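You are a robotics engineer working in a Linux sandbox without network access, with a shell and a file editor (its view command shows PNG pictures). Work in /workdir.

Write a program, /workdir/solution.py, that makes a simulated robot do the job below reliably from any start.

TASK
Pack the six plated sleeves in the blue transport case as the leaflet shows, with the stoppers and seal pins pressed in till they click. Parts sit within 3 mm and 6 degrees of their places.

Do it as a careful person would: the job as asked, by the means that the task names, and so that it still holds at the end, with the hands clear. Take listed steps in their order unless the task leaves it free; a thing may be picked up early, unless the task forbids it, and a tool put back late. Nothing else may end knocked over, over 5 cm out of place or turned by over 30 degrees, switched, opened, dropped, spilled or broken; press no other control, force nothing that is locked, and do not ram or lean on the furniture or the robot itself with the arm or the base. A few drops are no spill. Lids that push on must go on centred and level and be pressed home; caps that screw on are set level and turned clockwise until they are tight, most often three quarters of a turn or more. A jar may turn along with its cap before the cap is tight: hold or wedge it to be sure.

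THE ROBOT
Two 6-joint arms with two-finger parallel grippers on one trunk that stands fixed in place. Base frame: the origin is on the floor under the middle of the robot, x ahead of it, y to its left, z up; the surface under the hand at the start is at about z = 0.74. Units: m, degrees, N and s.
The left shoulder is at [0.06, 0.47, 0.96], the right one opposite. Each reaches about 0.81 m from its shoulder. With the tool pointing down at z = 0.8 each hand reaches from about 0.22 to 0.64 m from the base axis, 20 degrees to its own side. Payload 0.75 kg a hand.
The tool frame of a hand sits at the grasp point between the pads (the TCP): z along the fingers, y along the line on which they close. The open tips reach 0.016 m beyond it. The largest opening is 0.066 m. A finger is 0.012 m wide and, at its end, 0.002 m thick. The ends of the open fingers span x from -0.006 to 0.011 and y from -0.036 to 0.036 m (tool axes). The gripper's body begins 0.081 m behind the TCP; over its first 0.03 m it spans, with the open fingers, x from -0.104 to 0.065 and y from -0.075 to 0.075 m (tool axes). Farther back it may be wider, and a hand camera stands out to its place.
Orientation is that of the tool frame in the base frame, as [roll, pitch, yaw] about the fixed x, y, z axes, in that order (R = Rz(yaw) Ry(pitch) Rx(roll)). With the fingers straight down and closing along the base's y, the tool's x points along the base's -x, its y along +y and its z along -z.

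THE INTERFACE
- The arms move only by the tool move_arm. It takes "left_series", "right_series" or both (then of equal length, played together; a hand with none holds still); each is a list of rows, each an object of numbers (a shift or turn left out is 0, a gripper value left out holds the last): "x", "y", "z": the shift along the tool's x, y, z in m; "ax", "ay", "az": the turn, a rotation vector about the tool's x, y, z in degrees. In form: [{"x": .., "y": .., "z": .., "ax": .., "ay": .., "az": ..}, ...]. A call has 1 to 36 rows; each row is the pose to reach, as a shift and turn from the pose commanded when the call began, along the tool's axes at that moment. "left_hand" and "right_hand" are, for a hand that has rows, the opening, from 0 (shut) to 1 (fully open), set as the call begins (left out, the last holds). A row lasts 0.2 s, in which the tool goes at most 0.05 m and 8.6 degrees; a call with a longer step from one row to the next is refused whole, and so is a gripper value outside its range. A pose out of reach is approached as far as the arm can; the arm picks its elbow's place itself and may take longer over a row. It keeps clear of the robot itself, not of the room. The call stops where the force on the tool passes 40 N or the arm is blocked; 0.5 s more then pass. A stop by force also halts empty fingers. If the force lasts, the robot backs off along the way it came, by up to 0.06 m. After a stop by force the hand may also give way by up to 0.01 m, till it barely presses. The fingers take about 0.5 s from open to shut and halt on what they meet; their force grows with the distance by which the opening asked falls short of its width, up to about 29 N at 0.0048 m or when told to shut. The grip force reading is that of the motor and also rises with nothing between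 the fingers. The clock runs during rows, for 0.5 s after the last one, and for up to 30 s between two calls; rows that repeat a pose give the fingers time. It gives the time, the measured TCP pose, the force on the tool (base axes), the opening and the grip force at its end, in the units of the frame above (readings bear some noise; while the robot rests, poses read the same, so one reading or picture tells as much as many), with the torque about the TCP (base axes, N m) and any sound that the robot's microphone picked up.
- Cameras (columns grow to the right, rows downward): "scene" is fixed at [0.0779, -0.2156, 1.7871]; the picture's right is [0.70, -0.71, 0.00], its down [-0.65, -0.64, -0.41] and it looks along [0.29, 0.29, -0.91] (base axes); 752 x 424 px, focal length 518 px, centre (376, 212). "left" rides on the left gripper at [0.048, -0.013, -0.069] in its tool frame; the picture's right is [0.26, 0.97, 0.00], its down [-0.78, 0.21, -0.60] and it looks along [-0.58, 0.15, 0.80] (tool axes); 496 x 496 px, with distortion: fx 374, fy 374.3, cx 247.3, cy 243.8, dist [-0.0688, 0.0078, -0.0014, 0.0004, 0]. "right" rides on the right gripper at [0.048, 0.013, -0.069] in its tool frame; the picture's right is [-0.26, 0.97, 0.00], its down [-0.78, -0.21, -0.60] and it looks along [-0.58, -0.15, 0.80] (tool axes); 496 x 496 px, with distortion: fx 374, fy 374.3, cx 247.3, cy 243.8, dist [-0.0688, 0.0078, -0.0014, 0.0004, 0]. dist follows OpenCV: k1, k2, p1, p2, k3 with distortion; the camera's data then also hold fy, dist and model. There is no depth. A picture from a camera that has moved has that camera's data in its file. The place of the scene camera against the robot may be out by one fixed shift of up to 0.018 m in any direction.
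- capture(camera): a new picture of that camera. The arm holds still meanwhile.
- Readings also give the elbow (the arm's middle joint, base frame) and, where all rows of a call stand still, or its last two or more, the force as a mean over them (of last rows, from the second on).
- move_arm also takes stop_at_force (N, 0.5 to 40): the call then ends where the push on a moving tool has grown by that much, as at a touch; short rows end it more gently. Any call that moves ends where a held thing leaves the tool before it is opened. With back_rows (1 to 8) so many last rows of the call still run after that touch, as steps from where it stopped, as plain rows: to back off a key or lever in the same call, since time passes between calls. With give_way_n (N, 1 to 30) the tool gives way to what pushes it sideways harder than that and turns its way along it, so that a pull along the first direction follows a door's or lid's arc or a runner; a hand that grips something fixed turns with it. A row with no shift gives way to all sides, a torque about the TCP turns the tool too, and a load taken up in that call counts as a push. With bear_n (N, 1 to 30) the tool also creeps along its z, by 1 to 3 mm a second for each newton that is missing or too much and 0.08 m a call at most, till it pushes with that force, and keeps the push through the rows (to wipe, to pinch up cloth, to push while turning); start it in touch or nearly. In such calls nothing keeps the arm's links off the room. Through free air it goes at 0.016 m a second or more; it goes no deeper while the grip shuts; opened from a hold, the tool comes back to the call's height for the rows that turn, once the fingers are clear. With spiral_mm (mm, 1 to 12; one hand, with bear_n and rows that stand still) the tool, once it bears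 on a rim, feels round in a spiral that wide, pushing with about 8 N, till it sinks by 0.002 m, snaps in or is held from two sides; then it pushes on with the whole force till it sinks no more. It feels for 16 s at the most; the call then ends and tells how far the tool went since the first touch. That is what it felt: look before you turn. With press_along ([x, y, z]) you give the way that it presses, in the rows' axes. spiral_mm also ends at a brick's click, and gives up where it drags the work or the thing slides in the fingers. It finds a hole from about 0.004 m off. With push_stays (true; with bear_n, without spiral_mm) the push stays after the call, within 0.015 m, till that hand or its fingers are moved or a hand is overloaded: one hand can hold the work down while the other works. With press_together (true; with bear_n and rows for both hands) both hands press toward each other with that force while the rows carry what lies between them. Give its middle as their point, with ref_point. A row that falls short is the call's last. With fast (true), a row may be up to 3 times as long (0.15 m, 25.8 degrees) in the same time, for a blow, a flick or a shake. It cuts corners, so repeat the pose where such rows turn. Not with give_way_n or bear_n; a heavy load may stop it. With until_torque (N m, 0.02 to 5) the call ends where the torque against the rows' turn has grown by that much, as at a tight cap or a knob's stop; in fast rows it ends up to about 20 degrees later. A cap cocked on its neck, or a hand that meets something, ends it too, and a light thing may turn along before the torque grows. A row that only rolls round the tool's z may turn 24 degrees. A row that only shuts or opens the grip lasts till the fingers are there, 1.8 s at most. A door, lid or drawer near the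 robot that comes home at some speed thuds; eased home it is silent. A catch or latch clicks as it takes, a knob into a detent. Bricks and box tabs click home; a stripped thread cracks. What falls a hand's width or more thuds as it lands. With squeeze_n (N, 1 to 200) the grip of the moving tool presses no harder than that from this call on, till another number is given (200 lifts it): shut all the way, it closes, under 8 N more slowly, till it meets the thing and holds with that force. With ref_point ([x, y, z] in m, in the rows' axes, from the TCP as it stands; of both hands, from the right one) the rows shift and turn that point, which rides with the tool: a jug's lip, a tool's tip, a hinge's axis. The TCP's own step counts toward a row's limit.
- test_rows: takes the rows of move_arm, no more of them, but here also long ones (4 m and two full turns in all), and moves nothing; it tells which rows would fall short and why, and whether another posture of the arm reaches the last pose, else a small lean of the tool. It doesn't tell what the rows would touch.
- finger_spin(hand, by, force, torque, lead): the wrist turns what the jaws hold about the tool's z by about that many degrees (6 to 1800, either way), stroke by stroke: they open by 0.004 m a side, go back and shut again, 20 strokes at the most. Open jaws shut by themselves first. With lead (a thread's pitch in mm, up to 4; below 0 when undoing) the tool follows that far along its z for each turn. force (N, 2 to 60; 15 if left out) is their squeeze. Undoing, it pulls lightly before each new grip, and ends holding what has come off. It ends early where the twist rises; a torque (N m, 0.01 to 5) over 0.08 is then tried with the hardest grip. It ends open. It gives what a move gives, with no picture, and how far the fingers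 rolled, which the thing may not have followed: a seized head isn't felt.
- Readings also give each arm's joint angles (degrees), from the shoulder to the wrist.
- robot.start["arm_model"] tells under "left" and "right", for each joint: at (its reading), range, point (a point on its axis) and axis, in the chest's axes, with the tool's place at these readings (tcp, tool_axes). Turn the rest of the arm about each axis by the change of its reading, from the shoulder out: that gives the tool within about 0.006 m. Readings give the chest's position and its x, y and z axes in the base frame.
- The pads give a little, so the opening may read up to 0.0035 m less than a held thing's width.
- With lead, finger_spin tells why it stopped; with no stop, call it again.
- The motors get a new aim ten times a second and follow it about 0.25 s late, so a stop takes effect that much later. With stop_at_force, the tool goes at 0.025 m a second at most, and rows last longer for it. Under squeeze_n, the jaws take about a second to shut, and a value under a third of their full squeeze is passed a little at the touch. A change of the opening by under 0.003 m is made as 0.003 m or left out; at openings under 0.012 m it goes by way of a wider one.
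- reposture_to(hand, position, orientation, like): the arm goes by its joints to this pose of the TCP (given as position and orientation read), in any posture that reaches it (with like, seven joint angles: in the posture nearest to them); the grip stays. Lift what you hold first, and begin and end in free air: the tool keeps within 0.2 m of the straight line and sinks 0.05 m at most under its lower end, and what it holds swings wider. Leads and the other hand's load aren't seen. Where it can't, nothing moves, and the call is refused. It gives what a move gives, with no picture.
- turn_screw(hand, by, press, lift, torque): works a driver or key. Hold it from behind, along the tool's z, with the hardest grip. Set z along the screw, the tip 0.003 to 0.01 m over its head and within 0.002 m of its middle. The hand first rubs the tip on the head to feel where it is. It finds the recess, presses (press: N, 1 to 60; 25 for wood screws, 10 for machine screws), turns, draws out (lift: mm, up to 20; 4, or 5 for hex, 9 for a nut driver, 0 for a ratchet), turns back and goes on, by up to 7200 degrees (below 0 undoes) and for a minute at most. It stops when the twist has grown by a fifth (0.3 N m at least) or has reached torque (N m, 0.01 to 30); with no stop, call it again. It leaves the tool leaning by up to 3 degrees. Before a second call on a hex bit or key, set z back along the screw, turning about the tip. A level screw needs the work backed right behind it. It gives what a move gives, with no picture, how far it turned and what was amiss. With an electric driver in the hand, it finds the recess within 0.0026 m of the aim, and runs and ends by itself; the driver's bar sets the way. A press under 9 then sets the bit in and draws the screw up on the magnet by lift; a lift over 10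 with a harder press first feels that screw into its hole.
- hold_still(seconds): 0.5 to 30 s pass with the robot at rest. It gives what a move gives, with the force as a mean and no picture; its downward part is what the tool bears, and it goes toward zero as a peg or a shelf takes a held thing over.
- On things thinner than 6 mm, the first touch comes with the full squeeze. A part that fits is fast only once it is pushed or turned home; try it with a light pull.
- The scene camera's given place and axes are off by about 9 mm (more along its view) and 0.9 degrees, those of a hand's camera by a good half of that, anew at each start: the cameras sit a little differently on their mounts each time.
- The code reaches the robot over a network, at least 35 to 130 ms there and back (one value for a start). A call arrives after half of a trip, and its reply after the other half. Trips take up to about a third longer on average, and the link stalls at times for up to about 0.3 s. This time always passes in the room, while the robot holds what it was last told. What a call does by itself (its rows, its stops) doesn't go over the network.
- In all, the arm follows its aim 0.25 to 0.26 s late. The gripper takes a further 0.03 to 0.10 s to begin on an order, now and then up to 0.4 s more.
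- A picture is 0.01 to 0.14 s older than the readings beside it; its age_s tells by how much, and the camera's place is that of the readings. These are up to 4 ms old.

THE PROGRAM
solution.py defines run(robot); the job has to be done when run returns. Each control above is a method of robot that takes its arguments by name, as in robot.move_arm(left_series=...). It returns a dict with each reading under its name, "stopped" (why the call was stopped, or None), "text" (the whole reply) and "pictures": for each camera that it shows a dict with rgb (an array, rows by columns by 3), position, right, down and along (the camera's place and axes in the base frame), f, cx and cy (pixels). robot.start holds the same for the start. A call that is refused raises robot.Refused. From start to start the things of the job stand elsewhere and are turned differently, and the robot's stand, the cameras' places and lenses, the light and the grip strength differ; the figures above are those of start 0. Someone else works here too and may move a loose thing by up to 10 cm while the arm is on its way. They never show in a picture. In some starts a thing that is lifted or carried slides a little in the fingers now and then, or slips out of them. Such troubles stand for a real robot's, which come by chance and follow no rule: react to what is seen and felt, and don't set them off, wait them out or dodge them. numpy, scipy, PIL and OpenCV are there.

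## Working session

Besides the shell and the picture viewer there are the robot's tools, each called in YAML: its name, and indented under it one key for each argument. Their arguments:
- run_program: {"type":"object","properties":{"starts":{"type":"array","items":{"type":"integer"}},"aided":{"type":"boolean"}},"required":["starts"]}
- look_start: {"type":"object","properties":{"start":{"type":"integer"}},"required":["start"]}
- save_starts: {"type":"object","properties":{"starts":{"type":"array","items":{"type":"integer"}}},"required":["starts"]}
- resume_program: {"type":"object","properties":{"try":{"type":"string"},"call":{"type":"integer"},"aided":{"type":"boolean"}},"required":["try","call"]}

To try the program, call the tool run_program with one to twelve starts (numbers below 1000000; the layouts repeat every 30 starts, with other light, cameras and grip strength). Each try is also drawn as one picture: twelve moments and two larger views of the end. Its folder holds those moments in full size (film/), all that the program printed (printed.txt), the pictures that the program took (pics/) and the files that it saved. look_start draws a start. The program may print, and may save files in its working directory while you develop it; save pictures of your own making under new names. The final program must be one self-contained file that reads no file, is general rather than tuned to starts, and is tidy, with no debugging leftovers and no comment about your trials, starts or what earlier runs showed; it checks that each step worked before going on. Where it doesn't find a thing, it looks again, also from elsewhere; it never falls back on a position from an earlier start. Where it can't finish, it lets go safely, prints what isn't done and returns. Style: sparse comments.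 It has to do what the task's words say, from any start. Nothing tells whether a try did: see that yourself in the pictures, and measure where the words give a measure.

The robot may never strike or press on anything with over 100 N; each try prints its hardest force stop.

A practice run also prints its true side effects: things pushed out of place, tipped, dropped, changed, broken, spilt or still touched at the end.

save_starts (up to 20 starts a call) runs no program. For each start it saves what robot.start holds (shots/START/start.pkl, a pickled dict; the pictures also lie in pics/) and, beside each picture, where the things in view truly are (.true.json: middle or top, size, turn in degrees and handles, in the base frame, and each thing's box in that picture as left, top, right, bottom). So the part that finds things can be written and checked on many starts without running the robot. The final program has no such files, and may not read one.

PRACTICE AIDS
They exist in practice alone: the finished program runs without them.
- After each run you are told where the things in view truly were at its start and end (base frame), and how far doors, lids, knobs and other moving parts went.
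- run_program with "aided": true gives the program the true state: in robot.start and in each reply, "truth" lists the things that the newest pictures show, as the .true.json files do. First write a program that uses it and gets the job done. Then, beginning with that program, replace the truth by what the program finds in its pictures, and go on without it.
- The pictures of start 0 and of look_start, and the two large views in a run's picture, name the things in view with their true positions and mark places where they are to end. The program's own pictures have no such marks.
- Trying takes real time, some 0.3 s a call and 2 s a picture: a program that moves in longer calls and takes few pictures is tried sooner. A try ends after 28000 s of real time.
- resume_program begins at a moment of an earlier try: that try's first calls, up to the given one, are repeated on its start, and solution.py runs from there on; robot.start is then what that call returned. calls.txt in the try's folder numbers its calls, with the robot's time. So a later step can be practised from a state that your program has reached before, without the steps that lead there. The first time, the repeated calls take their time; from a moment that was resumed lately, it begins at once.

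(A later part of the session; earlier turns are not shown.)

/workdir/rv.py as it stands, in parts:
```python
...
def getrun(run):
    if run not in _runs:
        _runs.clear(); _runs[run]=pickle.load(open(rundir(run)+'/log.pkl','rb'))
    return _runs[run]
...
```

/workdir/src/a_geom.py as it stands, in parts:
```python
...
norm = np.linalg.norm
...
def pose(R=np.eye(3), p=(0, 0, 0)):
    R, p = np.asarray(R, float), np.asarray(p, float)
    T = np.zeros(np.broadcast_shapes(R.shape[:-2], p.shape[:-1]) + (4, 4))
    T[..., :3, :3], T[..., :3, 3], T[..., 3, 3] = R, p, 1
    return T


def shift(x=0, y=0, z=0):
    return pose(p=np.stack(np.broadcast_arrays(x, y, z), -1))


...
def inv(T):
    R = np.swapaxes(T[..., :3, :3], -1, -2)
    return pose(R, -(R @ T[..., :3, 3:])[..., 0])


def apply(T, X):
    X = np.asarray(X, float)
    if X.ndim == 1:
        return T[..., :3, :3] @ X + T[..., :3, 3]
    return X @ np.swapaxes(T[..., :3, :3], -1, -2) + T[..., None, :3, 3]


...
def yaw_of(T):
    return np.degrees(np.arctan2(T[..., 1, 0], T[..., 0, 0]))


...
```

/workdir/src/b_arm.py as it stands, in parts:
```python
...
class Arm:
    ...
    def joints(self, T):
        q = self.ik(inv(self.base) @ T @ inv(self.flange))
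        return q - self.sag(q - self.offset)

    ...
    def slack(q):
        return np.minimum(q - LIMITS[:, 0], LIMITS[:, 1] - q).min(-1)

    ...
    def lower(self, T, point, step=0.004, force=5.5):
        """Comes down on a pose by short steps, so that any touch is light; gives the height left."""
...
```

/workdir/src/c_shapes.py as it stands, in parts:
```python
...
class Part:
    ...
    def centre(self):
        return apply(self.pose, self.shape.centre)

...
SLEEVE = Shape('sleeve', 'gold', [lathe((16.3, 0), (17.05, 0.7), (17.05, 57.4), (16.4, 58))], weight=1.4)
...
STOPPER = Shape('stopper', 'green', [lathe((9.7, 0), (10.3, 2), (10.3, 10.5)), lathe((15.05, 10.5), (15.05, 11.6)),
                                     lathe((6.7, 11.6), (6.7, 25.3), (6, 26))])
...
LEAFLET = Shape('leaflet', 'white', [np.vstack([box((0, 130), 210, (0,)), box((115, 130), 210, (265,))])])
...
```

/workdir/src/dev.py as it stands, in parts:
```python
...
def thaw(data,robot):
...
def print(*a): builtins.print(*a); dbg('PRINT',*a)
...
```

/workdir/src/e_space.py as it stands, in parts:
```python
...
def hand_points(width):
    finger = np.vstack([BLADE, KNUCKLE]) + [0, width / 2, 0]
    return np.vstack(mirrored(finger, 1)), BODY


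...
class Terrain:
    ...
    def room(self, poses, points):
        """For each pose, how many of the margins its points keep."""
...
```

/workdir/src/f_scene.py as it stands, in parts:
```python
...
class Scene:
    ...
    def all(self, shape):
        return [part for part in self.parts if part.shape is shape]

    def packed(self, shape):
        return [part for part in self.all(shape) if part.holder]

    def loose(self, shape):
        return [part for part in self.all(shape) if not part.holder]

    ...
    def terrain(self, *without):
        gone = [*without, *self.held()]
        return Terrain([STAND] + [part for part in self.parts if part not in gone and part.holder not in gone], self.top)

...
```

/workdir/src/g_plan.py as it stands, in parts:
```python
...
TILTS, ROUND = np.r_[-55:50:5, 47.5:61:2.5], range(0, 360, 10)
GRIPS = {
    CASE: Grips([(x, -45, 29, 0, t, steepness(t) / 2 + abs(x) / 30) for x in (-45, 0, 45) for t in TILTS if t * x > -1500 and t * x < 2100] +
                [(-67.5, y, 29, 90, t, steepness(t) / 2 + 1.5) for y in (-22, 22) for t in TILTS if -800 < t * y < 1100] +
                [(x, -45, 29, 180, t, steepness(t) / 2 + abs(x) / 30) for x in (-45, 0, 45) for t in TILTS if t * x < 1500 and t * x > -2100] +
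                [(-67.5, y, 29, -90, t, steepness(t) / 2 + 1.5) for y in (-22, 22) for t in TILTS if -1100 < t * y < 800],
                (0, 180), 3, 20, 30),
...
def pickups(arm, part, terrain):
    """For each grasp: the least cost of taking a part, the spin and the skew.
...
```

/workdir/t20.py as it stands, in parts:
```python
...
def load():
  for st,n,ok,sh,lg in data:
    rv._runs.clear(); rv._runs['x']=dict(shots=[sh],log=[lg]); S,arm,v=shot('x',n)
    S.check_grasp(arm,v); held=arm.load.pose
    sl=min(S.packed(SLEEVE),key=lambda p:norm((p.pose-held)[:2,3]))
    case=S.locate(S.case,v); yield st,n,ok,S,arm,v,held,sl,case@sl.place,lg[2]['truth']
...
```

View /workdir/v/a.png

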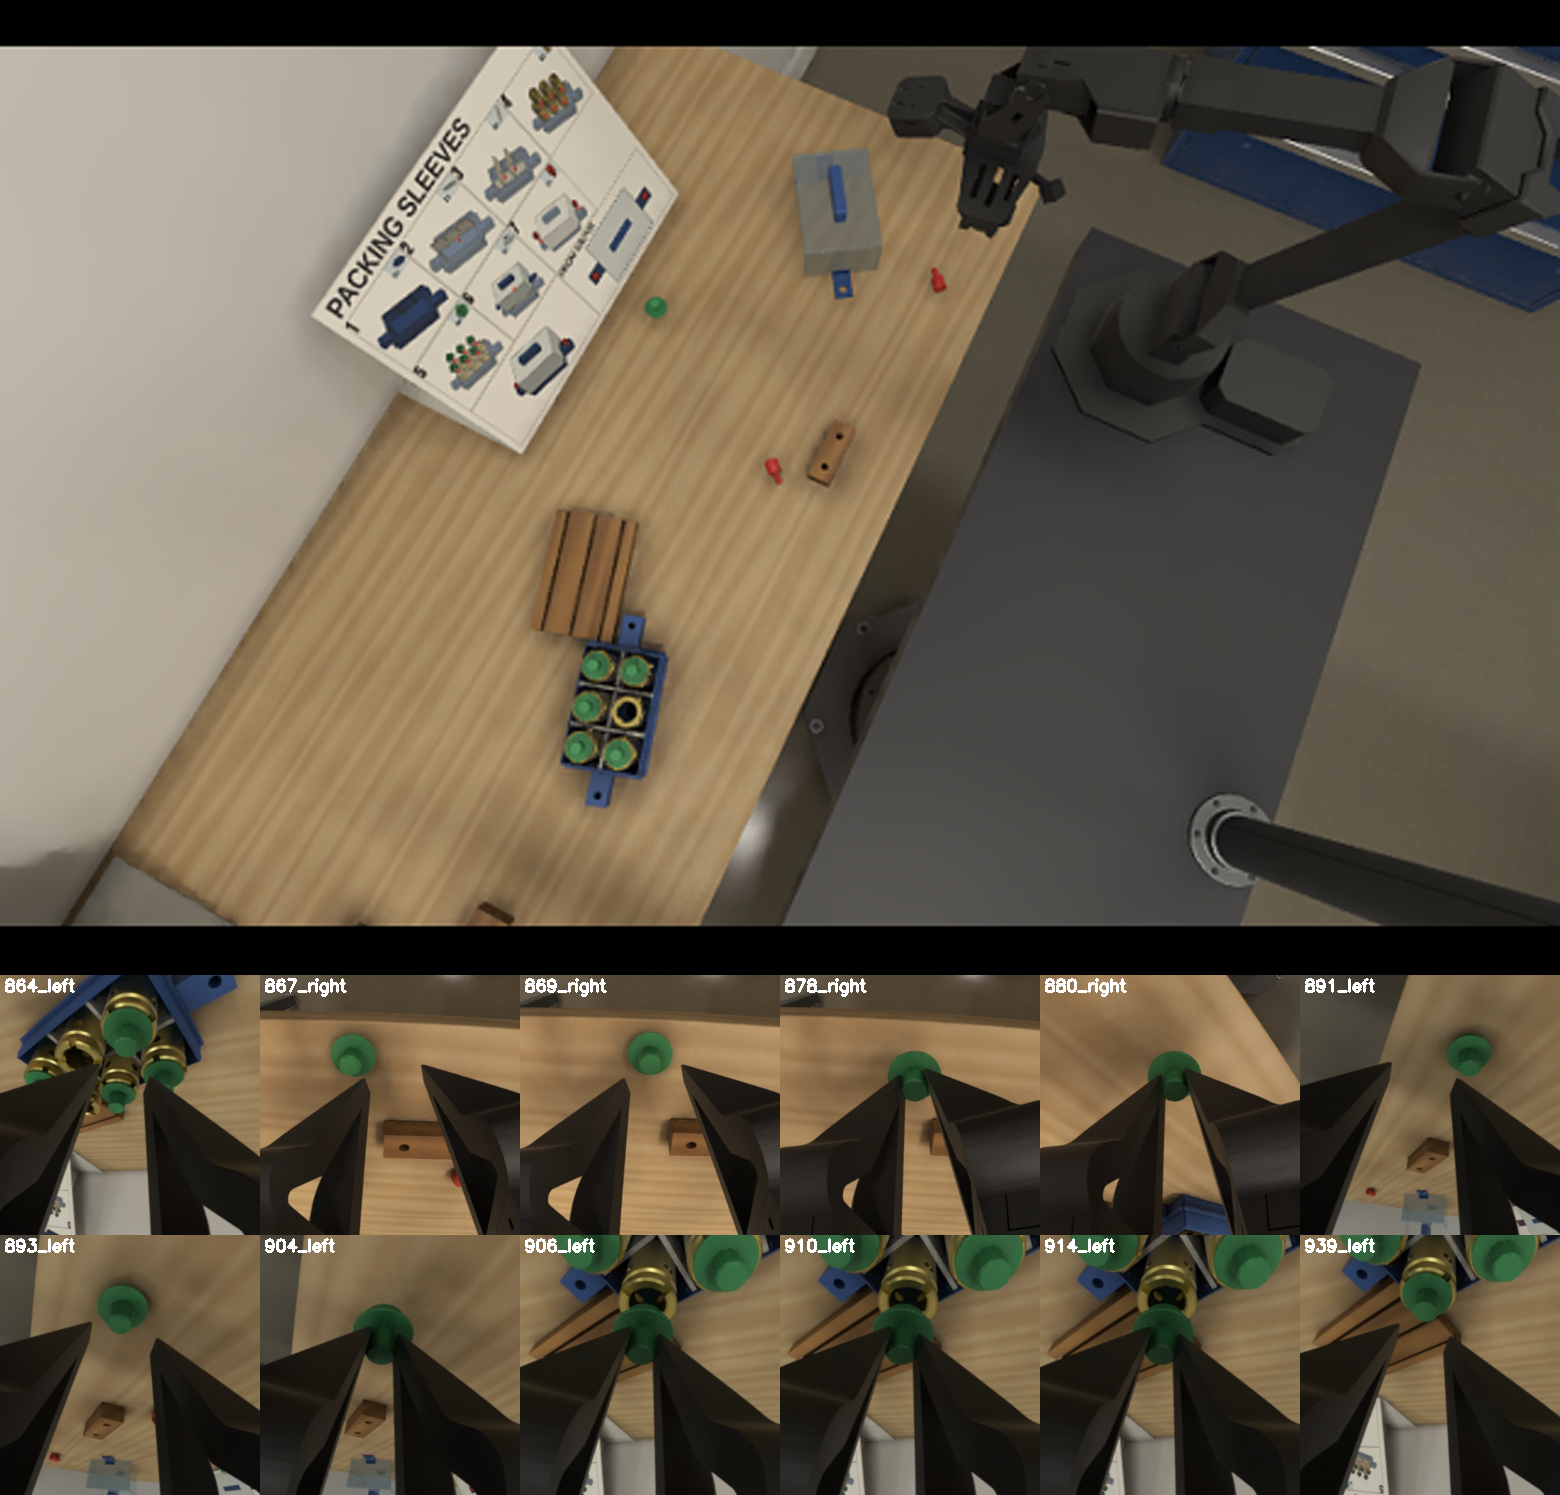

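```bash
cd /workdir && cat > t_leaf.py <<'E'
from rv import *
import json
D=getrun('39_88')
S=thaw([s for s in D['shots'] if s[2] is not None][3][2],None)
for n,side,st in D['shots']:
    if st is None: continue
    S=thaw(st,None)
    if len(S.packed(SLEEVE))==6: break
leaf=S.all(LEAFLET)[0]; print('leaflet',leaf.pose[:2,3],yaw_of(leaf.pose))
p=min(S.loose(STOPPER),key=lambda p:norm(p.centre[:2]-[.64,-.36])); print(p.centre, 'in leaflet frame',apply(inv(leaf.pose),p.centre))
arm=S.arms[1]; L0=leaf.pose.copy(); G=GRIPS[STOPPER]
for dx in (0.004,0,-.004,-.008,-.012,-.016,-.02,-.028,-.036):
    leaf.pose=L0@shift(dx); t=S.terrain(p); c,sp,_=pickups(arm,p,t); ok=np.isfinite(c)
    print(dx,[(float(TILTS[i]),int(sp[i])*10,round(float(c[i]),1)) for i in np.flatnonzero(ok) if i<len(TILTS)])
leaf.pose=L0
T=(p.pose@G.spins@G.poses[:,None]); q=arm.joints(T); ok=(arm.slack(q)>2)&(T[...,2,2]<-.45)&(arm.slack(arm.joints(shift(z=.03)@T))>0)
t=S.terrain(p); f,b=hand_points(G.opening)
for i in range(len(TILTS)):
    if ok[i].any(): print(TILTS[i],[(int(j)*10,int(t.room(T[i,j][None],b)[0]),int(t.room(T[i,j][None],f)[0])) for j in np.flatnonzero(ok[i])][:40] if TILTS[i] in (20,30,40,50,60) else '')
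for f in glob.glob('shots/28/pics/*.true.json'):
    print([t for t in json.load(open(f)) if 'leaf' in str(t).lower() or 'sheet' in str(t).lower()])
E
python3 t_leaf.py 2>&1 | cut -c1-420
```

```text
leaflet [ 0.71 -0.26] -1.0
[ 0.65 -0.36  0.75] in leaflet frame [-0.06 -0.1   0.01]
0.004 [(-45.0, 140, 1.3), (-40.0, 140, 1.1), (-35.0, 150, 0.9), (-30.0, 150, 0.9), (-25.0, 240, 0.9), (-20.0, 150, 1.1), (-15.0, 220, 1.2), (-10.0, 210, 1.8), (-5.0, 210, 3.0), (0.0, 250, 5.4), (5.0, 10, 2.6), (10.0, 10, 0.9), (15.0, 10, 0.3), (20.0, 10, 0.1), (25.0, 10, 0.0), (30.0, 30, 0.3), (35.0, 40, 0.6), (40.0, 60, 0.9), (45.0, 60, 1.2), (47.5, 60, 1.3), (50.0, 60, 1.4), (52.5, 60, 1.6), (55.0, 60, 1.7), (57.5,
0 [(-45.0, 140, 1.3), (-40.0, 140, 1.1), (-35.0, 150, 0.9), (-30.0, 150, 0.9), (-25.0, 240, 0.9), (-20.0, 150, 1.1), (-15.0, 220, 1.2), (-10.0, 210, 1.8), (-5.0, 210, 3.0), (0.0, 250, 5.4), (5.0, 30, 2.7), (10.0, 10, 0.9), (15.0, 10, 0.3), (20.0, 10, 0.1), (25.0, 10, 0.0), (30.0, 30, 0.3), (35.0, 40, 0.6), (40.0, 60, 0.9), (45.0, 60, 1.2), (47.5, 60, 1.3), (50.0, 60, 1.4), (52.5, 60, 1.6), (55.0, 60, 1.7), (57.5, 60,
-0.004 [(-45.0, 140, 1.3), (-40.0, 140, 1.1), (-35.0, 150, 0.9), (-30.0, 150, 0.9), (-25.0, 240, 0.9), (-20.0, 150, 1.1), (-15.0, 220, 1.2), (-10.0, 210, 1.8), (-5.0, 210, 3.0), (0.0, 250, 5.4), (5.0, 30, 2.7), (10.0, 10, 0.9), (15.0, 10, 0.3), (20.0, 10, 0.1), (25.0, 10, 0.0), (30.0, 30, 0.3), (35.0, 40, 0.6), (40.0, 60, 0.9), (45.0, 60, 1.2), (47.5, 60, 1.3), (50.0, 60, 1.4), (52.5, 60, 1.6), (55.0, 60, 1.7), (57.5
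-0.008 [(-45.0, 140, 1.3), (-40.0, 140, 1.1), (-35.0, 150, 0.9), (-30.0, 150, 0.9), (-25.0, 240, 0.9), (-20.0, 150, 1.1), (-15.0, 220, 1.2), (-10.0, 210, 1.8), (-5.0, 210, 3.0), (0.0, 260, 5.4), (5.0, 40, 2.9), (10.0, 10, 1.1), (15.0, 10, 0.3), (20.0, 10, 0.1), (25.0, 10, 0.0), (30.0, 30, 0.3), (35.0, 40, 0.6), (40.0, 60, 0.9), (45.0, 60, 1.2), (47.5, 60, 1.3), (50.0, 60, 1.4), (52.5, 60, 1.6), (55.0, 60, 1.7), (57.5
-0.012 [(-45.0, 140, 1.3), (-40.0, 140, 1.1), (-35.0, 150, 0.9), (-30.0, 150, 0.9), (-25.0, 240, 0.9), (-20.0, 150, 1.1), (-15.0, 220, 1.2), (-10.0, 210, 1.8), (-5.0, 210, 3.0), (0.0, 250, 5.5), (5.0, 40, 2.9), (10.0, 10, 1.1), (15.0, 10, 0.3), (20.0, 10, 0.1), (25.0, 10, 0.0), (30.0, 30, 0.3), (35.0, 40, 0.6), (40.0, 60, 0.9), (45.0, 60, 1.2), (47.5, 60, 1.3), (50.0, 60, 1.4), (52.5, 60, 1.6), (55.0, 60, 1.7), (57.5
-0.016 [(-45.0, 140, 1.3), (-40.0, 140, 1.1), (-35.0, 150, 0.9), (-30.0, 150, 0.9), (-25.0, 240, 0.9), (-20.0, 150, 1.1), (-15.0, 220, 1.2), (-10.0, 210, 1.8), (-5.0, 210, 3.0), (0.0, 260, 5.5), (5.0, 50, 3.2), (10.0, 30, 1.2), (15.0, 10, 0.3), (20.0, 10, 0.1), (25.0, 10, 0.0), (30.0, 30, 0.3), (35.0, 40, 0.6), (40.0, 60, 0.9), (45.0, 60, 1.2), (47.5, 60, 1.3), (50.0, 60, 1.4), (52.5, 60, 1.6), (55.0, 60, 1.7), (57.5
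-0.02 [(-45.0, 140, 1.3), (-40.0, 140, 1.1), (-35.0, 150, 0.9), (-30.0, 150, 0.9), (-25.0, 240, 0.9), (-20.0, 150, 1.1), (-15.0, 220, 1.2), (-10.0, 210, 1.8), (-5.0, 210, 3.0), (0.0, 150, 5.6), (10.0, 40, 1.5), (15.0, 0, 0.3), (20.0, 10, 0.1), (25.0, 10, 0.0), (30.0, 30, 0.3), (35.0, 40, 0.6), (40.0, 60, 0.9), (45.0, 60, 1.2), (47.5, 60, 1.3), (50.0, 60, 1.4), (52.5, 60, 1.6), (55.0, 60, 1.7), (57.5, 60, 1.9), (60.0,
-0.028 [(-45.0, 140, 1.3), (-40.0, 140, 1.1), (-35.0, 150, 0.9), (-30.0, 150, 0.9), (-25.0, 150, 0.9), (-20.0, 150, 1.1), (-15.0, 220, 1.2), (-10.0, 210, 1.8), (-5.0, 200, 3.1), (0.0, 150, 5.7), (15.0, 0, 0.5), (20.0, 10, 0.1), (25.0, 10, 0.0), (30.0, 30, 0.3), (35.0, 40, 0.6), (40.0, 60, 0.9), (45.0, 60, 1.2), (47.5, 60, 1.3), (50.0, 60, 1.4), (52.5, 60, 1.6), (55.0, 60, 1.7), (57.5, 60, 1.9), (60.0, 60, 2.1)]
-0.036 [(-45.0, 140, 1.3), (-40.0, 140, 1.1), (-35.0, 150, 0.9), (-30.0, 150, 0.9), (-25.0, 150, 0.9), (-20.0, 150, 1.1), (-15.0, 210, 1.3), (-10.0, 200, 1.9), (-5.0, 170, 3.1), (15.0, 40, 0.8), (20.0, 0, 0.1), (25.0, 10, 0.0), (30.0, 30, 0.3), (35.0, 40, 0.6), (40.0, 60, 0.9), (45.0, 60, 1.2), (47.5, 60, 1.3), (50.0, 60, 1.4), (52.5, 60, 1.6), (55.0, 60, 1.7), (57.5, 60, 2.0), (60.0, 60, 2.2)]
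-55.0 
-50.0 
-45.0 
-40.0 
-35.0 
-30.0 
-25.0 
-20.0 
-15.0 
-10.0 
-5.0 
0.0 
5.0 
10.0 
15.0 
20.0 [(0, 4, 4), (10, 4, 4), (20, 4, 4), (30, 4, 4), (40, 4, 4), (50, 4, 4), (60, 4, 4), (70, 4, 4), (80, 4, 4), (90, 4, 4), (290, 4, 4), (300, 4, 4), (310, 4, 4), (320, 4, 4), (330, 4, 4), (340, 4, 4), (350, 4, 4)]
25.0 
30.0 [(0, 4, 4), (10, 4, 4), (20, 4, 4), (30, 4, 4), (40, 4, 4), (50, 4, 4), (60, 4, 4), (70, 4, 4), (80, 4, 4), (90, 3, 4), (290, 4, 4), (300, 4, 4), (310, 4, 4), (320, 4, 4), (330, 4, 4), (340, 4, 4), (350, 4, 4)]
35.0 
40.0 [(0, 4, 4), (20, 4, 4), (30, 4, 4), (40, 4, 4), (50, 4, 4), (60, 4, 4), (70, 4, 4), (80, 4, 4), (290, 4, 4), (300, 4, 3), (310, 4, 3), (320, 4, 3), (330, 4, 4), (340, 4, 4), (350, 4, 4)]
45.0 
47.5 
50.0 [(30, 4, 4), (40, 4, 4), (50, 4, 4), (60, 4, 4), (70, 4, 4), (80, 4, 4), (300, 4, 2), (310, 4, 3), (320, 4, 3), (330, 4, 3), (340, 4, 4)]
52.5 
55.0 
57.5 
60.0 [(50, 3, 4), (60, 4, 4), (70, 4, 4), (300, 4, 0), (310, 4, 1), (320, 4, 3), (330, 4, 3)]
[]
[]
[]
```

```bash
cd /workdir; md5sum solution.py; ls; wc -l solution.py; ls runs/052_start148 runs/052_start148/pics; cat runs/052_start148/printed.txt | head -60
```

```text
3e36a6a1a6e3e08a161a112f9af0df02  solution.py
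__pycache__
calib.pkl
collect.py
devtools.py
e.py
ed.py
ends.py
f0.txt
f1.txt
firsts.pkl
fuzz.py
g0.txt
g1.txt
hull.npy
jt.py
lagfit.py
lay.py
load.py
map.py
mk.sh
mkscenes.py
mon.sh
mon.txt
old
oldsol.py
ov.py
pics
prod.sh
runs
rv.py
s1.txt
s2.txt
sheet.py
shots
sim.py
solution.py
src
st.sh
start0
t1.py
t10.py
t12.py
t13.py
t14.py
t15.py
t16.py
t17.py
t18.py
t19.py
t2.py
t20.py
t21.py
t22.py
t23.py
t24.py
t25.py
t26.py
t27.py
t28.py
t29.py
t3.py
t30.py
t31.py
t32.py
t33.py
t34.py
t35.py
t36.py
t37.py
t4.py
t40.py
t41.py
t42.py
t43.py
t44.py
t45.py
t46.py
t47.py
t48.py
t49.py
t50.py
t51.py
t_leaf.py
t_low.py
t_mount.py
t_mount2.py
t_mount3.py
t_slide.py
tops.pkl
v
wrists.npy
2017 solution.py
runs/052_start148:
calls.txt
film
film.png
pics
printed.txt
solution.py

runs/052_start148/pics:
000_left.json
000_left.png
000_right.json
000_right.png
000_scene.json
000_scene.png
010_left.json
010_left.png
013_left.json
013_left.png
015_left.json
015_left.png
018_left.json
018_left.png
020_left.json
020_left.png
024_right.json
024_right.png
027_right.json
027_right.png
029_right.json
029_right.png
032_right.json
032_right.png
034_right.json
034_right.png
038_left.json
038_left.png
041_left.json
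041_left.png
043_left.json
043_left.png
046_left.json
046_left.png
048_left.json
048_left.png
051_left.json
051_left.png
053_left.json
053_left.png
057_right.json
057_right.png
060_right.json
060_right.png
062_right.json
062_right.png
065_right.json
065_right.png
067_right.json
067_right.png
070_right.json
070_right.png
072_right.json
072_right.png
076_right.json
076_right.png
079_right.json
079_right.png
083_right.json
083_right.png
087_right.json
087_right.png
090_right.json
090_right.png
092_right.json
092_right.png
095_right.json
095_right.png
097_right.json
097_right.png
101_right.json
101_right.png
105_right.json
105_right.png
107_right.json
107_right.png
110_right.json
110_right.png
116_left.json
116_left.png
120_left.json
120_left.png
123_left.json
123_left.png
126_left.json
126_left.png
128_left.json
128_left.png
130_left.json
130_left.png
134_left.json
134_left.png
138_left.json
138_left.png
140_left.json
140_left.png
142_left.json
142_left.png
147_left.json
147_left.png
152_left.json
152_left.png
155_left.json
155_left.png
157_left.json
157_left.png
180_left.json
180_left.png
183_left.json
183_left.png
186_left.json
186_left.png
190_right.json
190_right.png
192_right.json
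192_right.png
204_right.json
204_right.png
207_right.json
207_right.png
211_right.json
211_right.png
220_left.json
220_left.png
222_left.json
222_left.png
232_left.json
232_left.png
234_left.json
234_left.png
242_left.json
242_left.png
245_left.json
245_left.png
247_left.json
247_left.png
257_left.json
257_left.png
259_left.json
259_left.png
277_left.json
277_left.png
279_left.json
279_left.png
281_left.json
281_left.png
291_left.json
291_left.png
293_left.json
293_left.png
318_left.json
318_left.png
320_left.json
320_left.png
322_left.json
322_left.png
333_left.json
333_left.png
335_left.json
335_left.png
354_left.json
354_left.png
356_left.json
356_left.png
358_left.json
358_left.png
371_left.json
371_left.png
373_left.json
373_left.png
386_left.json
386_left.png
388_left.json
388_left.png
391_left.json
391_left.png
399_left.json
399_left.png
401_left.json
401_left.png
415_left.json
415_left.png
417_left.json
417_left.png
419_left.json
419_left.png
429_left.json
429_left.png
431_left.json
431_left.png
447_left.json
447_left.png
449_left.json
449_left.png
451_left.json
451_left.png
464_left.json
464_left.png
466_left.json
466_left.png
483_left.json
483_left.png
488_right.json
488_right.png
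490_right.json
490_right.png
499_right.json
499_right.png
501_right.json
501_right.png
509_left.json
509_left.png
511_left.json
511_left.png
519_left.json
519_left.png
521_left.json
521_left.png
539_left.json
539_left.png
544_right.json
544_right.png
546_right.json
546_right.png
555_right.json
555_right.png
557_right.json
557_right.png
564_left.json
564_left.png
566_left.json
566_left.png
576_left.json
576_left.png
578_left.json
578_left.png
593_left.json
593_left.png
596_right.json
596_right.png
598_right.json
598_right.png
608_right.json
608_right.png
611_right.json
611_right.png
615_right.json
615_right.png
619_right.json
619_right.png
645_right.json
645_right.png
649_right.json
649_right.png
651_right.json
651_right.png
662_right.json
662_right.png
664_right.json
664_right.png
674_left.json
674_left.png
676_left.json
676_left.png
688_left.json
688_left.png
690_left.json
690_left.png
705_left.json
705_left.png
708_right.json
708_right.png
710_right.json
710_right.png
721_right.json
721_right.png
725_right.json
725_right.png
736_left.json
736_left.png
738_left.json
738_left.png
747_left.json
747_left.png
749_left.json
749_left.png
753_left.json
753_left.png
757_left.json
757_left.png
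775_left.json
775_left.png
793_left.json
793_left.png
796_right.json
796_right.png
798_right.json
798_right.png
806_right.json
806_right.png
808_right.json
808_right.png
820_left.json
820_left.png
822_left.json
822_left.png
829_left.json
829_left.png
831_left.json
831_left.png
835_left.json
835_left.png
839_left.json
839_left.png
864_left.json
864_left.png
867_right.json
867_right.png
869_right.json
869_right.png
878_right.json
878_right.png
880_right.json
880_right.png
891_left.json
891_left.png
893_left.json
893_left.png
904_left.json
904_left.png
906_left.json
906_left.png
910_left.json
910_left.png
914_left.json
914_left.png
939_left.json
939_left.png
Recovering: there is no way to pack the stopper.
Recovering: there is no way to pack the stopper.
Recovering: there is no way to pack the stopper.
Recovering: there is no way to pack the stopper.
Recovering: there is no way to pack the stopper.
Recovering: there is no way to pack the stopper.
Recovering: there is no way to pack the stopper.
Recovering: there is no way to pack the stopper.
Recovering: there is no way to pack the stopper.
Recovering: there is no way to pack the stopper.
Recovering: there is no way to pack the stopper.
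Giving up: there is no way to pack the stopper.
Not done: 1 x stopper, 1 x hood, 2 x seal pin.
```

```bash
cd /workdir; ls src; wc -l src/*; cat prod.sh; grep -n "no way to pack" -r src
```

```text
a_geom.py
b_arm.py
c_shapes.py
d_vision.py
dev.py
e10.py
e11.py
e12.py
e13.py
e14.py
e15.py
e16.py
e_space.py
f_scene.py
g_plan.py
h_work.py
i_job.py
   112 src/a_geom.py
   259 src/b_arm.py
   113 src/c_shapes.py
   331 src/d_vision.py
    84 src/dev.py
     6 src/e10.py
    16 src/e11.py
    21 src/e12.py
    18 src/e13.py
    18 src/e14.py
    22 src/e15.py
    28 src/e16.py
    83 src/e_space.py
   274 src/f_scene.py
   176 src/g_plan.py
   291 src/h_work.py
   405 src/i_job.py
  2257 total
#!/bin/bash
cd /workdir/src; cat [a-z]_*.py | grep -vE '^\s*(dbg|mark|truth)\(' > ../solution.py
cd ..; python3 -m py_compile solution.py && wc -l solution.py && grep -nE 'dbg|truth|mark\(|\bpr\(|\.n\b' solution.py; python3 -m pyflakes solution.py 2>&1 | head; md5sum solution.py
src/i_job.py:314:            raise Stuck(f'there is no way to pack the {shape.name}')
```

```bash
cd /workdir; cat src/i_job.py
```

```text
# ---------------------------------------------------------------- arranging the table

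AREA = Shape('area', None, [box(100, 100, (0, 30))])
ZONE = Shape('zone', None, [box(135, 75, (0, 50))])


class Arranger(Handler):
    """Finds lost parts, and moves things to where the arms can work on them."""

    home = None

    def open_seats(self, shape):
        places = [part.place for part in self.packed(shape)]
        wanted = [shift(z=PLUGGED) @ part.place for part in self.packed(SLEEVE)] if shape is STOPPER else seats(shape)
        return [seat for seat in wanted if all(norm((seat - place)[:2, 3]) > 0.015 for place in places)]

    def next_shape(self):
        return next((shape for shape in ORDER if len(self.packed(shape)) < WANTED[shape]), None)

    def nearest_arm(self, point):
        return min(self.arms, key=lambda arm: norm(arm.shoulder - point))

    def confirm(self, part, views):
        """Whether a view shows a part about where it is thought to be."""
        for view in views:
            fit = self.measure(part, view, part.pose)
            if fit.hits > 15 and fit.share > 0.6:
                part.pose = slid(part, fit.pose)
                return True
        return False

    def find_case(self, views):
        shape, others = self.looks(self.case)
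        around = [part for part in others if not part.holder]

        def verify(_, where):
            fit = self.settled_fit(shape, where, views, around)
            return fit if fit and fit.hits > 90 and fit.share > 0.5 else None

        fit, yaw = max(search(shape, views, around, verify), key=lambda fit: fit.merit, default=None), yaw_of(self.case.pose)
        if fit:
            self.case.pose = on_table(*fit.pose[:2, 3], yaw + wrap(yaw_of(fit.pose) - yaw, 180))
        return fit

    def find_fallen_in(self, shape, views):
        """A part that slipped over its seat may have gone in; one that has to click still counts as loose."""
        for seat in self.open_seats(shape) if shape is self.next_shape() else ():
            part = Part(shape, shift(z=UNCLICKED.get(shape, 0)) @ seat, self.case)
            if self.lacking(shape) and self.confirm(part, views):
                self.parts.append(Part(shape, part.pose) if shape in UNCLICKED else part)

    def seek(self, shape, point, part=None):
        """Looks from several sides round a point, then all over the table; first of all where a doubted part was."""
        self.parts.append(UNSEEN)
        try:
            views = list(self.tour(self.nearest_arm(point), Part(AREA, on_table(*point[:2])), 3, (0.26, 0.3, 0.34)))
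            if part and part.holder and not self.confirm(self.case, views):
                shape, part = CASE, None
            if part and self.confirm(part, views):
                return
            stale = [part] if shape is not CASE else []
            if shape in (RACK, *DIVIDERS):
                stale += [other for other in self.all(RACK) + self.loose(LONG) + self.loose(SHORT) if other not in self.held()]
            self.parts = [other for other in self.parts if other not in stale]
            for swing in (None, 0, 30, -30):
                views = views if swing is None else self.overview(swing)
                if shape is CASE and self.find_case(views):
                    return
                if shape is not CASE:
                    self.find_fallen_in(shape, views)
                    self.take_stock(views)
                    if self.lacking(shape) and shape.perches:
                        self.discover(shape, views, perched=True)
                    if not any(map(self.lacking, [shape] + [other.shape for other in stale if other])):
                        return
            raise Missing(f'the {shape.name} is nowhere to be seen')
        finally:
            self.parts.remove(UNSEEN)
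            dbg('   sought', shape.name, point, '->', [(p.centre, lean_of(p.pose)) for p in self.loose(shape)])

    def stages(self, where, without=()):
        """Each step to come, with its goals and its terrain, were the case at a pose."""
        inside = [Part(CASE, where)]
        for k, shape in enumerate(ORDER):
            goals = [where @ seat for seat in seats(shape)]
            if len(self.packed(shape)) < len(goals):
                around = [part for part in self.others(self.case, *without) if not part.holder and part.shape not in ORDER[:k + 1]]
                yield shape, goals, Terrain([STAND] + around + inside)
            inside += [Part(shape, goal) for goal in goals]

    def efforts(self, shape, poses, terrain, width):
        return np.array([holds(arm, GRIPS[shape], poses, terrain, width)[0] for arm in self.arms])

    def workload(self, where, covered=(), limit=np.inf):
        """How awkward the rest of the job is with the case at a pose, and which parts it would cover or shut in."""
        total, blocked = 0, list(covered)
        for shape, goals, terrain in self.stages(where, covered):
            grips, waiting = GRIPS[shape], [part for part in self.loose(shape) if part not in covered]
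            costs = self.efforts(shape, goals, terrain, grips.loose) + grips.cost
            if waiting:
                picks = self.efforts(shape, [part.pose for part in waiting], terrain, grips.opening)
                if shape in DIVIDERS and np.isfinite(picks.max(1)).any():
                    costs += picks.max(1, keepdims=True)
                blocked += [part for part, cost in zip(waiting, picks.min((0, 2))) if shape in SMALL and cost > 5]
            total += costs.min((0, 2)).max() * (2 if shape in (STOPPER, PIN) else 1)
            if total > limit:
                return np.inf, []
        return total + 1.3 * CARRY * len(blocked), blocked

    def clearance(self, shape, poses, *without):
        """For each pose of a shape: whether fixed things leave it free, and the small parts that are in its way."""
        small = [part for kind in SMALL for part in self.loose(kind)]
        poses, points = shift(z=0.002) @ poses, skin(shape, 0.012)
        terrain, covered = self.terrain(*without, *small), [[] for _ in poses]
        free = (terrain.room(poses, points) > 2) & terrain.bears(poses, points)
        for part in small:
            for i in np.flatnonzero(free)[Terrain([part]).room(poses[free], points) < 3]:
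                covered[i].append(part)
        return free, covered

    def shut_in(self, parts, where, play=0):
        """Those of the parts that no grasp reaches past the empty case, which stands at a pose give or take some play."""
        cases = [Part(CASE, where @ shift(x, y)) for x in {-play, play} for y in {-play, play} if parts]
        terrain = Terrain([STAND] + cases + self.others(self.case, *self.movable()))
        return [part for part in parts if not any(np.isfinite(pickups(arm, part, terrain)[0]).any() for arm in self.arms)]

    def best_place(self):
        """Where the case is best packed, and the small parts that have to make way."""
        limit, blocked = self.workload(self.case.pose)
        best, trapped = (self.case.pose, blocked), self.shut_in(blocked, self.case.pose)
        dbg('  workload', limit, [p.shape.name for p in blocked], len(trapped))
        limit += 50 * len(trapped) - 1.5 * CARRY
        if limit < 6 or self.packed(LONG):
            return best
        x, y, yaw = grid(np.arange(0.4, 0.55, 0.015), np.arange(-0.18, 0.19, 0.02), range(30, 151, 15))
        places = on_table(x, y, yaw)
        free, covered = self.clearance(CASE, places, self.case)
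        aside, clearing = (y / 0.12) ** 2, 1.3 * CARRY * np.array([len(parts) for parts in covered])
        rank = np.where(free, clearing + aside + ((x - 0.4) / 0.06) ** 2 + ((yaw - 90) / 50) ** 2, np.inf)
        for k, i in enumerate(np.argsort(rank)[:min(400, free.sum())]):
            if clearing[i] + aside[i] + 5 < limit and (k < 30 or limit > 18 + k / 10):
                cost, blocked = self.workload(places[i], covered[i], min(limit, 99))
                cost += aside[i] + 50 * len(self.shut_in(trapped, places[i], 0.007))
                if cost < limit and plan(self.arms, self.case, [places[i]], self.terrain(self.case, *blocked)):
                    best, limit = (places[i], blocked), cost
        dbg('  better', best[0][:2, 3], yaw_of(best[0]), [p.shape.name for p in best[1]], limit)
        return best

    def handy_spots(self, part, where):
        """Free spots from which a part will be easy to pack, with the case at a pose."""
        shape, grips = part.shape, GRIPS[part.shape]
        spots = free_spots(shape, shape.rests, self.terrain(part), 100, Terrain([Part(ZONE, where), Part(ZONE, on_table(*part.centre[:2]))]))
        for goals, terrain in (stage[1:] for stage in self.stages(where) if stage[0] is shape and spots):
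            costs = self.efforts(shape, spots, terrain, grips.opening)
            costs += np.minimum(self.efforts(shape, goals, terrain, grips.loose).min(1, keepdims=True) + grips.cost, 8)
            spots = [spots[i] for i in np.argsort(costs.min((0, 2)))[:25]]
        return spots

    def carry(self, part, goals):
        """Brings a part to one of some spots on the table; tells whether there was a way."""
        for _ in range(10 if goals else 0):
            move = plan(self.arms, part, goals, self.terrain(part))
            if move is None:
                break
            dbg('   carry', part.shape.name, part.centre, move.arm.side, 'cost %.1f' % move.cost, 'skew', move.skew, 'to', move.target[:2, 3], move.goal)
            try:
                if not move.arm.load:
                    self.take(move)
                    continue
                self.set_down(move)
            except Trouble:
                part.failures += 1
                raise
            if move.goal is not None:
                return True
        return False

    def set_aside(self, part, where):
        for _ in range(3):
            spots = self.handy_spots(part, where)
            if self.carry(part, spots):
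                return True
            if not spots or self.held() or not self.unblock(part, spots, where):
                break
        return False

    def movable(self):
        return [part for shape in (*SMALL, HOOD) for part in self.loose(shape)]

    def unblock(self, part, goals, where):
        """Moves one of the neighbours that shut in a part or its goals."""
        around = sorted((other for other in self.movable() if other is not part),
                        key=lambda other: min(norm(other.centre - point) for point in (part.centre, goals[0][:3, 3])))[:8]
        if not plan(self.arms, part, goals, self.terrain(part, *around)):
            return False
        for other in around[::-1]:
            if plan(self.arms, part, goals, self.terrain(part, *(rest for rest in around if rest is not other))):
                around.remove(other)
        dbg('  unblock', part.shape.name, [p.shape.name for p in around])
        return any(self.carry(other, self.handy_spots(other, where)) for other in around)

    def pull_out(self, sleeve):
        """A sleeve that has rolled up against something is taken by its ends and laid where it is easy to stand up."""
        terrain, keep_off = self.terrain(sleeve), Terrain([Part(ZONE, self.case.pose)])
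        spots, stands = (free_spots(SLEEVE, rests, terrain, 150, keep_off) for rests in (SLEEVE.falls, SLEEVE.rests))
        if not spots or not stands:
            return False
        lying, standing = (self.efforts(SLEEVE, poses, terrain, sleeve.grips.opening) for poses in (spots, stands))
        spots = [spots[i] for i in np.argsort((lying + standing.min(1, keepdims=True)).min((0, 2)))[:12]]
        sleeve.makeshift = ENDWISE
        try:
            return self.carry(sleeve, spots) or self.unblock(sleeve, spots, self.case.pose)
        finally:
            sleeve.makeshift = sleeve.makeshift if sleeve in self.held() else None

    def make_room(self):
        for _ in range(3):
            where, blocked = self.best_place()
            waiting = [part for part in blocked if not self.set_aside(part, where)]
            if norm(where - self.case.pose) < 0.01 or any(self.clearance(CASE, where[None], self.case)[1]) or not self.carry(self.case, [where]):
                return
            arm = next(arm for arm in self.arms if not arm.parked)
            self.locate(self.case, self.look_at(arm, self.case, arm.tool()))
            if all([self.set_aside(part, where) for part in waiting]):
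                return

    def fetch_rack(self, rack):
        """Where a divider stands out of reach, draws the rack nearer by another one, though no more than a little."""
        dividers = self.loose(LONG) + self.loose(SHORT)

        def effort(motions):
            terrain = self.terrain(rack, *dividers)
            return np.max([(self.efforts(part.shape, motions @ part.pose, terrain, GRIPS[part.shape].opening)
                            + GRIPS[part.shape].cost).min((0, 2)) for part in dividers], 0)

        now = effort(np.eye(4)[None])[0]
        dbg('  rack effort', now)
        if now < 5.5:
            return
        centre, heading = self.home = self.home or (rack.centre, yaw_of(rack.pose))
        pull, way, yaw = grid((0.018, 0.027, 0.036), range(120, 241, 15), range(-18, 19, 6))
        motions = (pose(p=centre - rack.centre + apply(turn('z', way), [1, 0, 0]) * pull[:, None])
                   @ about(rack.centre, wrap(heading - yaw_of(rack.pose), 180) + yaw))
        free, covered = self.clearance(RACK, motions @ rack.pose, rack, *dividers)
        cost = effort(motions) + (pull / 0.036) ** 2 + (yaw / 18) ** 2 + CARRY * np.array([len(parts) for parts in covered])
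        i = np.argmin(np.where(free, cost, np.inf))
        dbg('  better rack', pull[i], way[i], yaw[i], cost[i], len(covered[i]))
        if free[i] and cost[i] < now and all(self.set_aside(part, self.case.pose) for part in covered[i]):
            moves = [plan(self.arms, part, [motions[i] @ part.pose], self.terrain(rack, *dividers)) for part in dividers]
            if any(moves):
                move = min(filter(None, moves), key=lambda move: move.cost)
                self.drag(move, motions[i] @ move.part.pose)
                self.seek(RACK, apply(motions[i], rack.centre))


# ---------------------------------------------------------------- the job

class Packer(Arranger):
    def inspect(self, part, views):
        """Checks that a part sits in the case, and measures where."""
        part.place = shift(*part.place[:2, 3], seats(part.shape)[0][2, 3]) @ turn('z', yaw_of(part.place))
        cases = [self.locate(self.case, view) for view in views]
        fits = [self.measure(part, view, case @ part.place) for view, case in zip(views, cases)]
        seen = [inv(case) @ fit.pose for case, fit in zip(cases, fits) if fit.hits > 20 and fit.share > 0.5]
        if seen:
            dbg('   SEAT', *[pr(s) for s in seen])
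            part.place = shift(*np.mean(seen, 0)[:2, 3], part.place[2, 3]) @ turn('z', yaw_of(seen[0]))
        elif any(fit.absent for fit in fits):
            raise Lost(part)
        for sleeve in self.packed(SLEEVE) if part.shape is STOPPER else ():
            if norm((sleeve.place - part.place)[:2, 3]) < 0.015:
                sleeve.place = shift(z=-PLUGGED) @ part.place

    def astray(self, part):
        """The shift, in the frame of the case, that would bring a packed part to the middle of its seat."""
        return min(((seat - part.place)[:2, 3] for seat in seats(part.shape)), key=norm)

    def straighten(self):
        """The cells leave the sleeves too much play: those off the middle are shifted by their stoppers."""
        for allowed in (0.0014, 0.0017, 0.002, 0.0023, np.inf):
            views = list(self.tour(self.nearest_arm(self.case.centre), self.case, 2, (0.21, 0.25)))
            for part in self.packed(STOPPER):
                self.inspect(part, views)
            crooked = [part for part in self.packed(STOPPER) if norm(self.astray(part)) > allowed]
            dbg('  AUDIT', [round(norm(self.astray(part)) * 1e3, 1) for part in self.packed(STOPPER)])
            truth(self, 'stopper')
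            if not crooked:
                return
            for part in crooked:
                place = shift(*self.astray(part)) @ part.place
                move = plan(self.arms, part, [self.case.pose @ place], self.terrain(part), relays=False)
                if move:
                    self.drag(move, place, PLUGGED)
                    self.inspect(part, [self.see(move.arm)])

    def prepare(self, shape):
        for rack in self.all(RACK) if shape in DIVIDERS else ():
            self.fetch_rack(rack)
        if shape is HOOD:
            self.straighten()
        self.make_room()

    def advance(self, shape):
        """Takes up the next part of a shape, or puts the one in hand where it goes."""
        goals = [self.case.pose @ seat for seat in self.open_seats(shape)]
        held = self.held()
        parts = held or self.loose(shape)
        moves = [plan(self.arms, part, goals, self.terrain(part)) for part in parts]
        if not any(moves):
            if not held and any(self.unblock(part, goals, self.case.pose) or shape is SLEEVE and self.pull_out(part) for part in parts):
                return
            raise Stuck(f'there is no way to pack the {shape.name}')
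        move = min(filter(None, moves), key=lambda move: move.cost)
        dbg('  ', move.arm.side, move.part.centre, 'goal', move.goal, 'cost %.1f' % move.cost, 'skew', move.skew, 'grasp', pr(move.grasp @ shift(*TIP))[:3], 'tilt %.0f' % (180 - lean_of(move.grasp)))
        try:
            if not held:
                if shape in (HOOD, PIN) and move.goal is not None and not move.skew:
                    self.preview(move)
                self.take(move)
            elif move.goal is None:
                self.set_down(move)
            else:
                {LONG: self.slot_in, SHORT: self.slot_in, SLEEVE: self.stand_in, STOPPER: self.press_in,
                 HOOD: self.cover, PIN: self.press_in}[shape](move)
                self.release(move.arm, self.case)
                self.inspect(move.part, [self.see(move.arm)])
                truth(self, shape.name)
        except Trouble:
            move.part.failures += 1
            raise

    def back_off(self):
        for arm in self.arms:
            if not arm.parked and apply(arm.tool(), TIP)[2] < TABLE + 0.15:
                if not arm.load:
                    arm.grip(max(arm.width, 0.013))
                arm.follow(arm.climb(arm.tool(), 0.04 * ease(7)), learn=False)

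    def recover(self, trouble):
        """Finds what was lost, and gives up a grasp that leads nowhere; tells whether the step has to begin anew."""
        dbg('TROUBLE', self.robot.n, trouble)
        self.back_off()
        if isinstance(trouble, Lost):
            part = trouble.part
            if trouble.dropped and part is not self.case:
                self.parts = [other for other in self.parts if other is not part]
            self.seek(part.shape, part.centre, part if part in self.parts and not trouble.dropped else None)
        stuck = isinstance(trouble, Stuck) or any(part.failures % 3 == 0 < part.failures for part in self.held())
        if stuck and not any(part.fallen and self.set_aside(part, self.case.pose) for part in self.held()):
            self.put_down()
        return stuck

    def pack(self):
        """Works through the leaflet; gives up only after many troubles with no progress between them."""
        pending, prepared, troubles, record = None, None, 0, 0
        for _ in range(250):
            shape, held = self.next_shape(), self.held()
            if not pending and not shape:
                return
            mark(self, shape and shape.name)
            try:
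                if pending:
                    prepared = None if self.recover(pending) else prepared
                    pending = None
                elif held and held[0].shape is not shape:
                    if not self.set_aside(held[0], self.case.pose):
                        self.put_down()
                elif not self.loose(shape):
                    self.seek(shape, self.case.centre)
                elif prepared is not shape and not held:
                    self.prepare(shape)
                    prepared = shape
                else:
                    self.advance(shape)
            except (Trouble, self.robot.Refused) as trouble:
                done = sum(len(self.packed(kind)) for kind in ORDER)
                troubles = troubles * (done <= record) + (4 if isinstance(trouble, Missing) else 1)
                pending = pending if isinstance(pending, Lost) and type(trouble) is Trouble else trouble
                record = max(done, record)
                if troubles > 11:
                    raise
                print(f'Recovering: {trouble}.')

    def finish(self):
        """Leaves the hands empty and clear, and tells what is not done."""
        for step in (self.back_off, self.put_down, *(functools.partial(self.park, arm) for arm in self.arms)):
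            try:
                step()
            except (Trouble, self.robot.Refused) as trouble:
                print(f'While clearing the hands: {trouble}.')
        left = [f'{WANTED[shape] - len(self.packed(shape))} x {shape.name}' for shape in ORDER if len(self.packed(shape)) < WANTED[shape]]
        left += ['centring a sleeve' for part in self.packed(STOPPER) if norm(self.astray(part)) > 0.003]
        print('Not done: ' + ', '.join(left) + '.' if left else 'The case is packed and sealed.')


def run(robot):
    packer = Packer(robot)
    try:
        packer.survey()
        packer.pack()
    except (Trouble, robot.Refused) as trouble:
        print(f'Giving up: {trouble}.')
    packer.finish()
```

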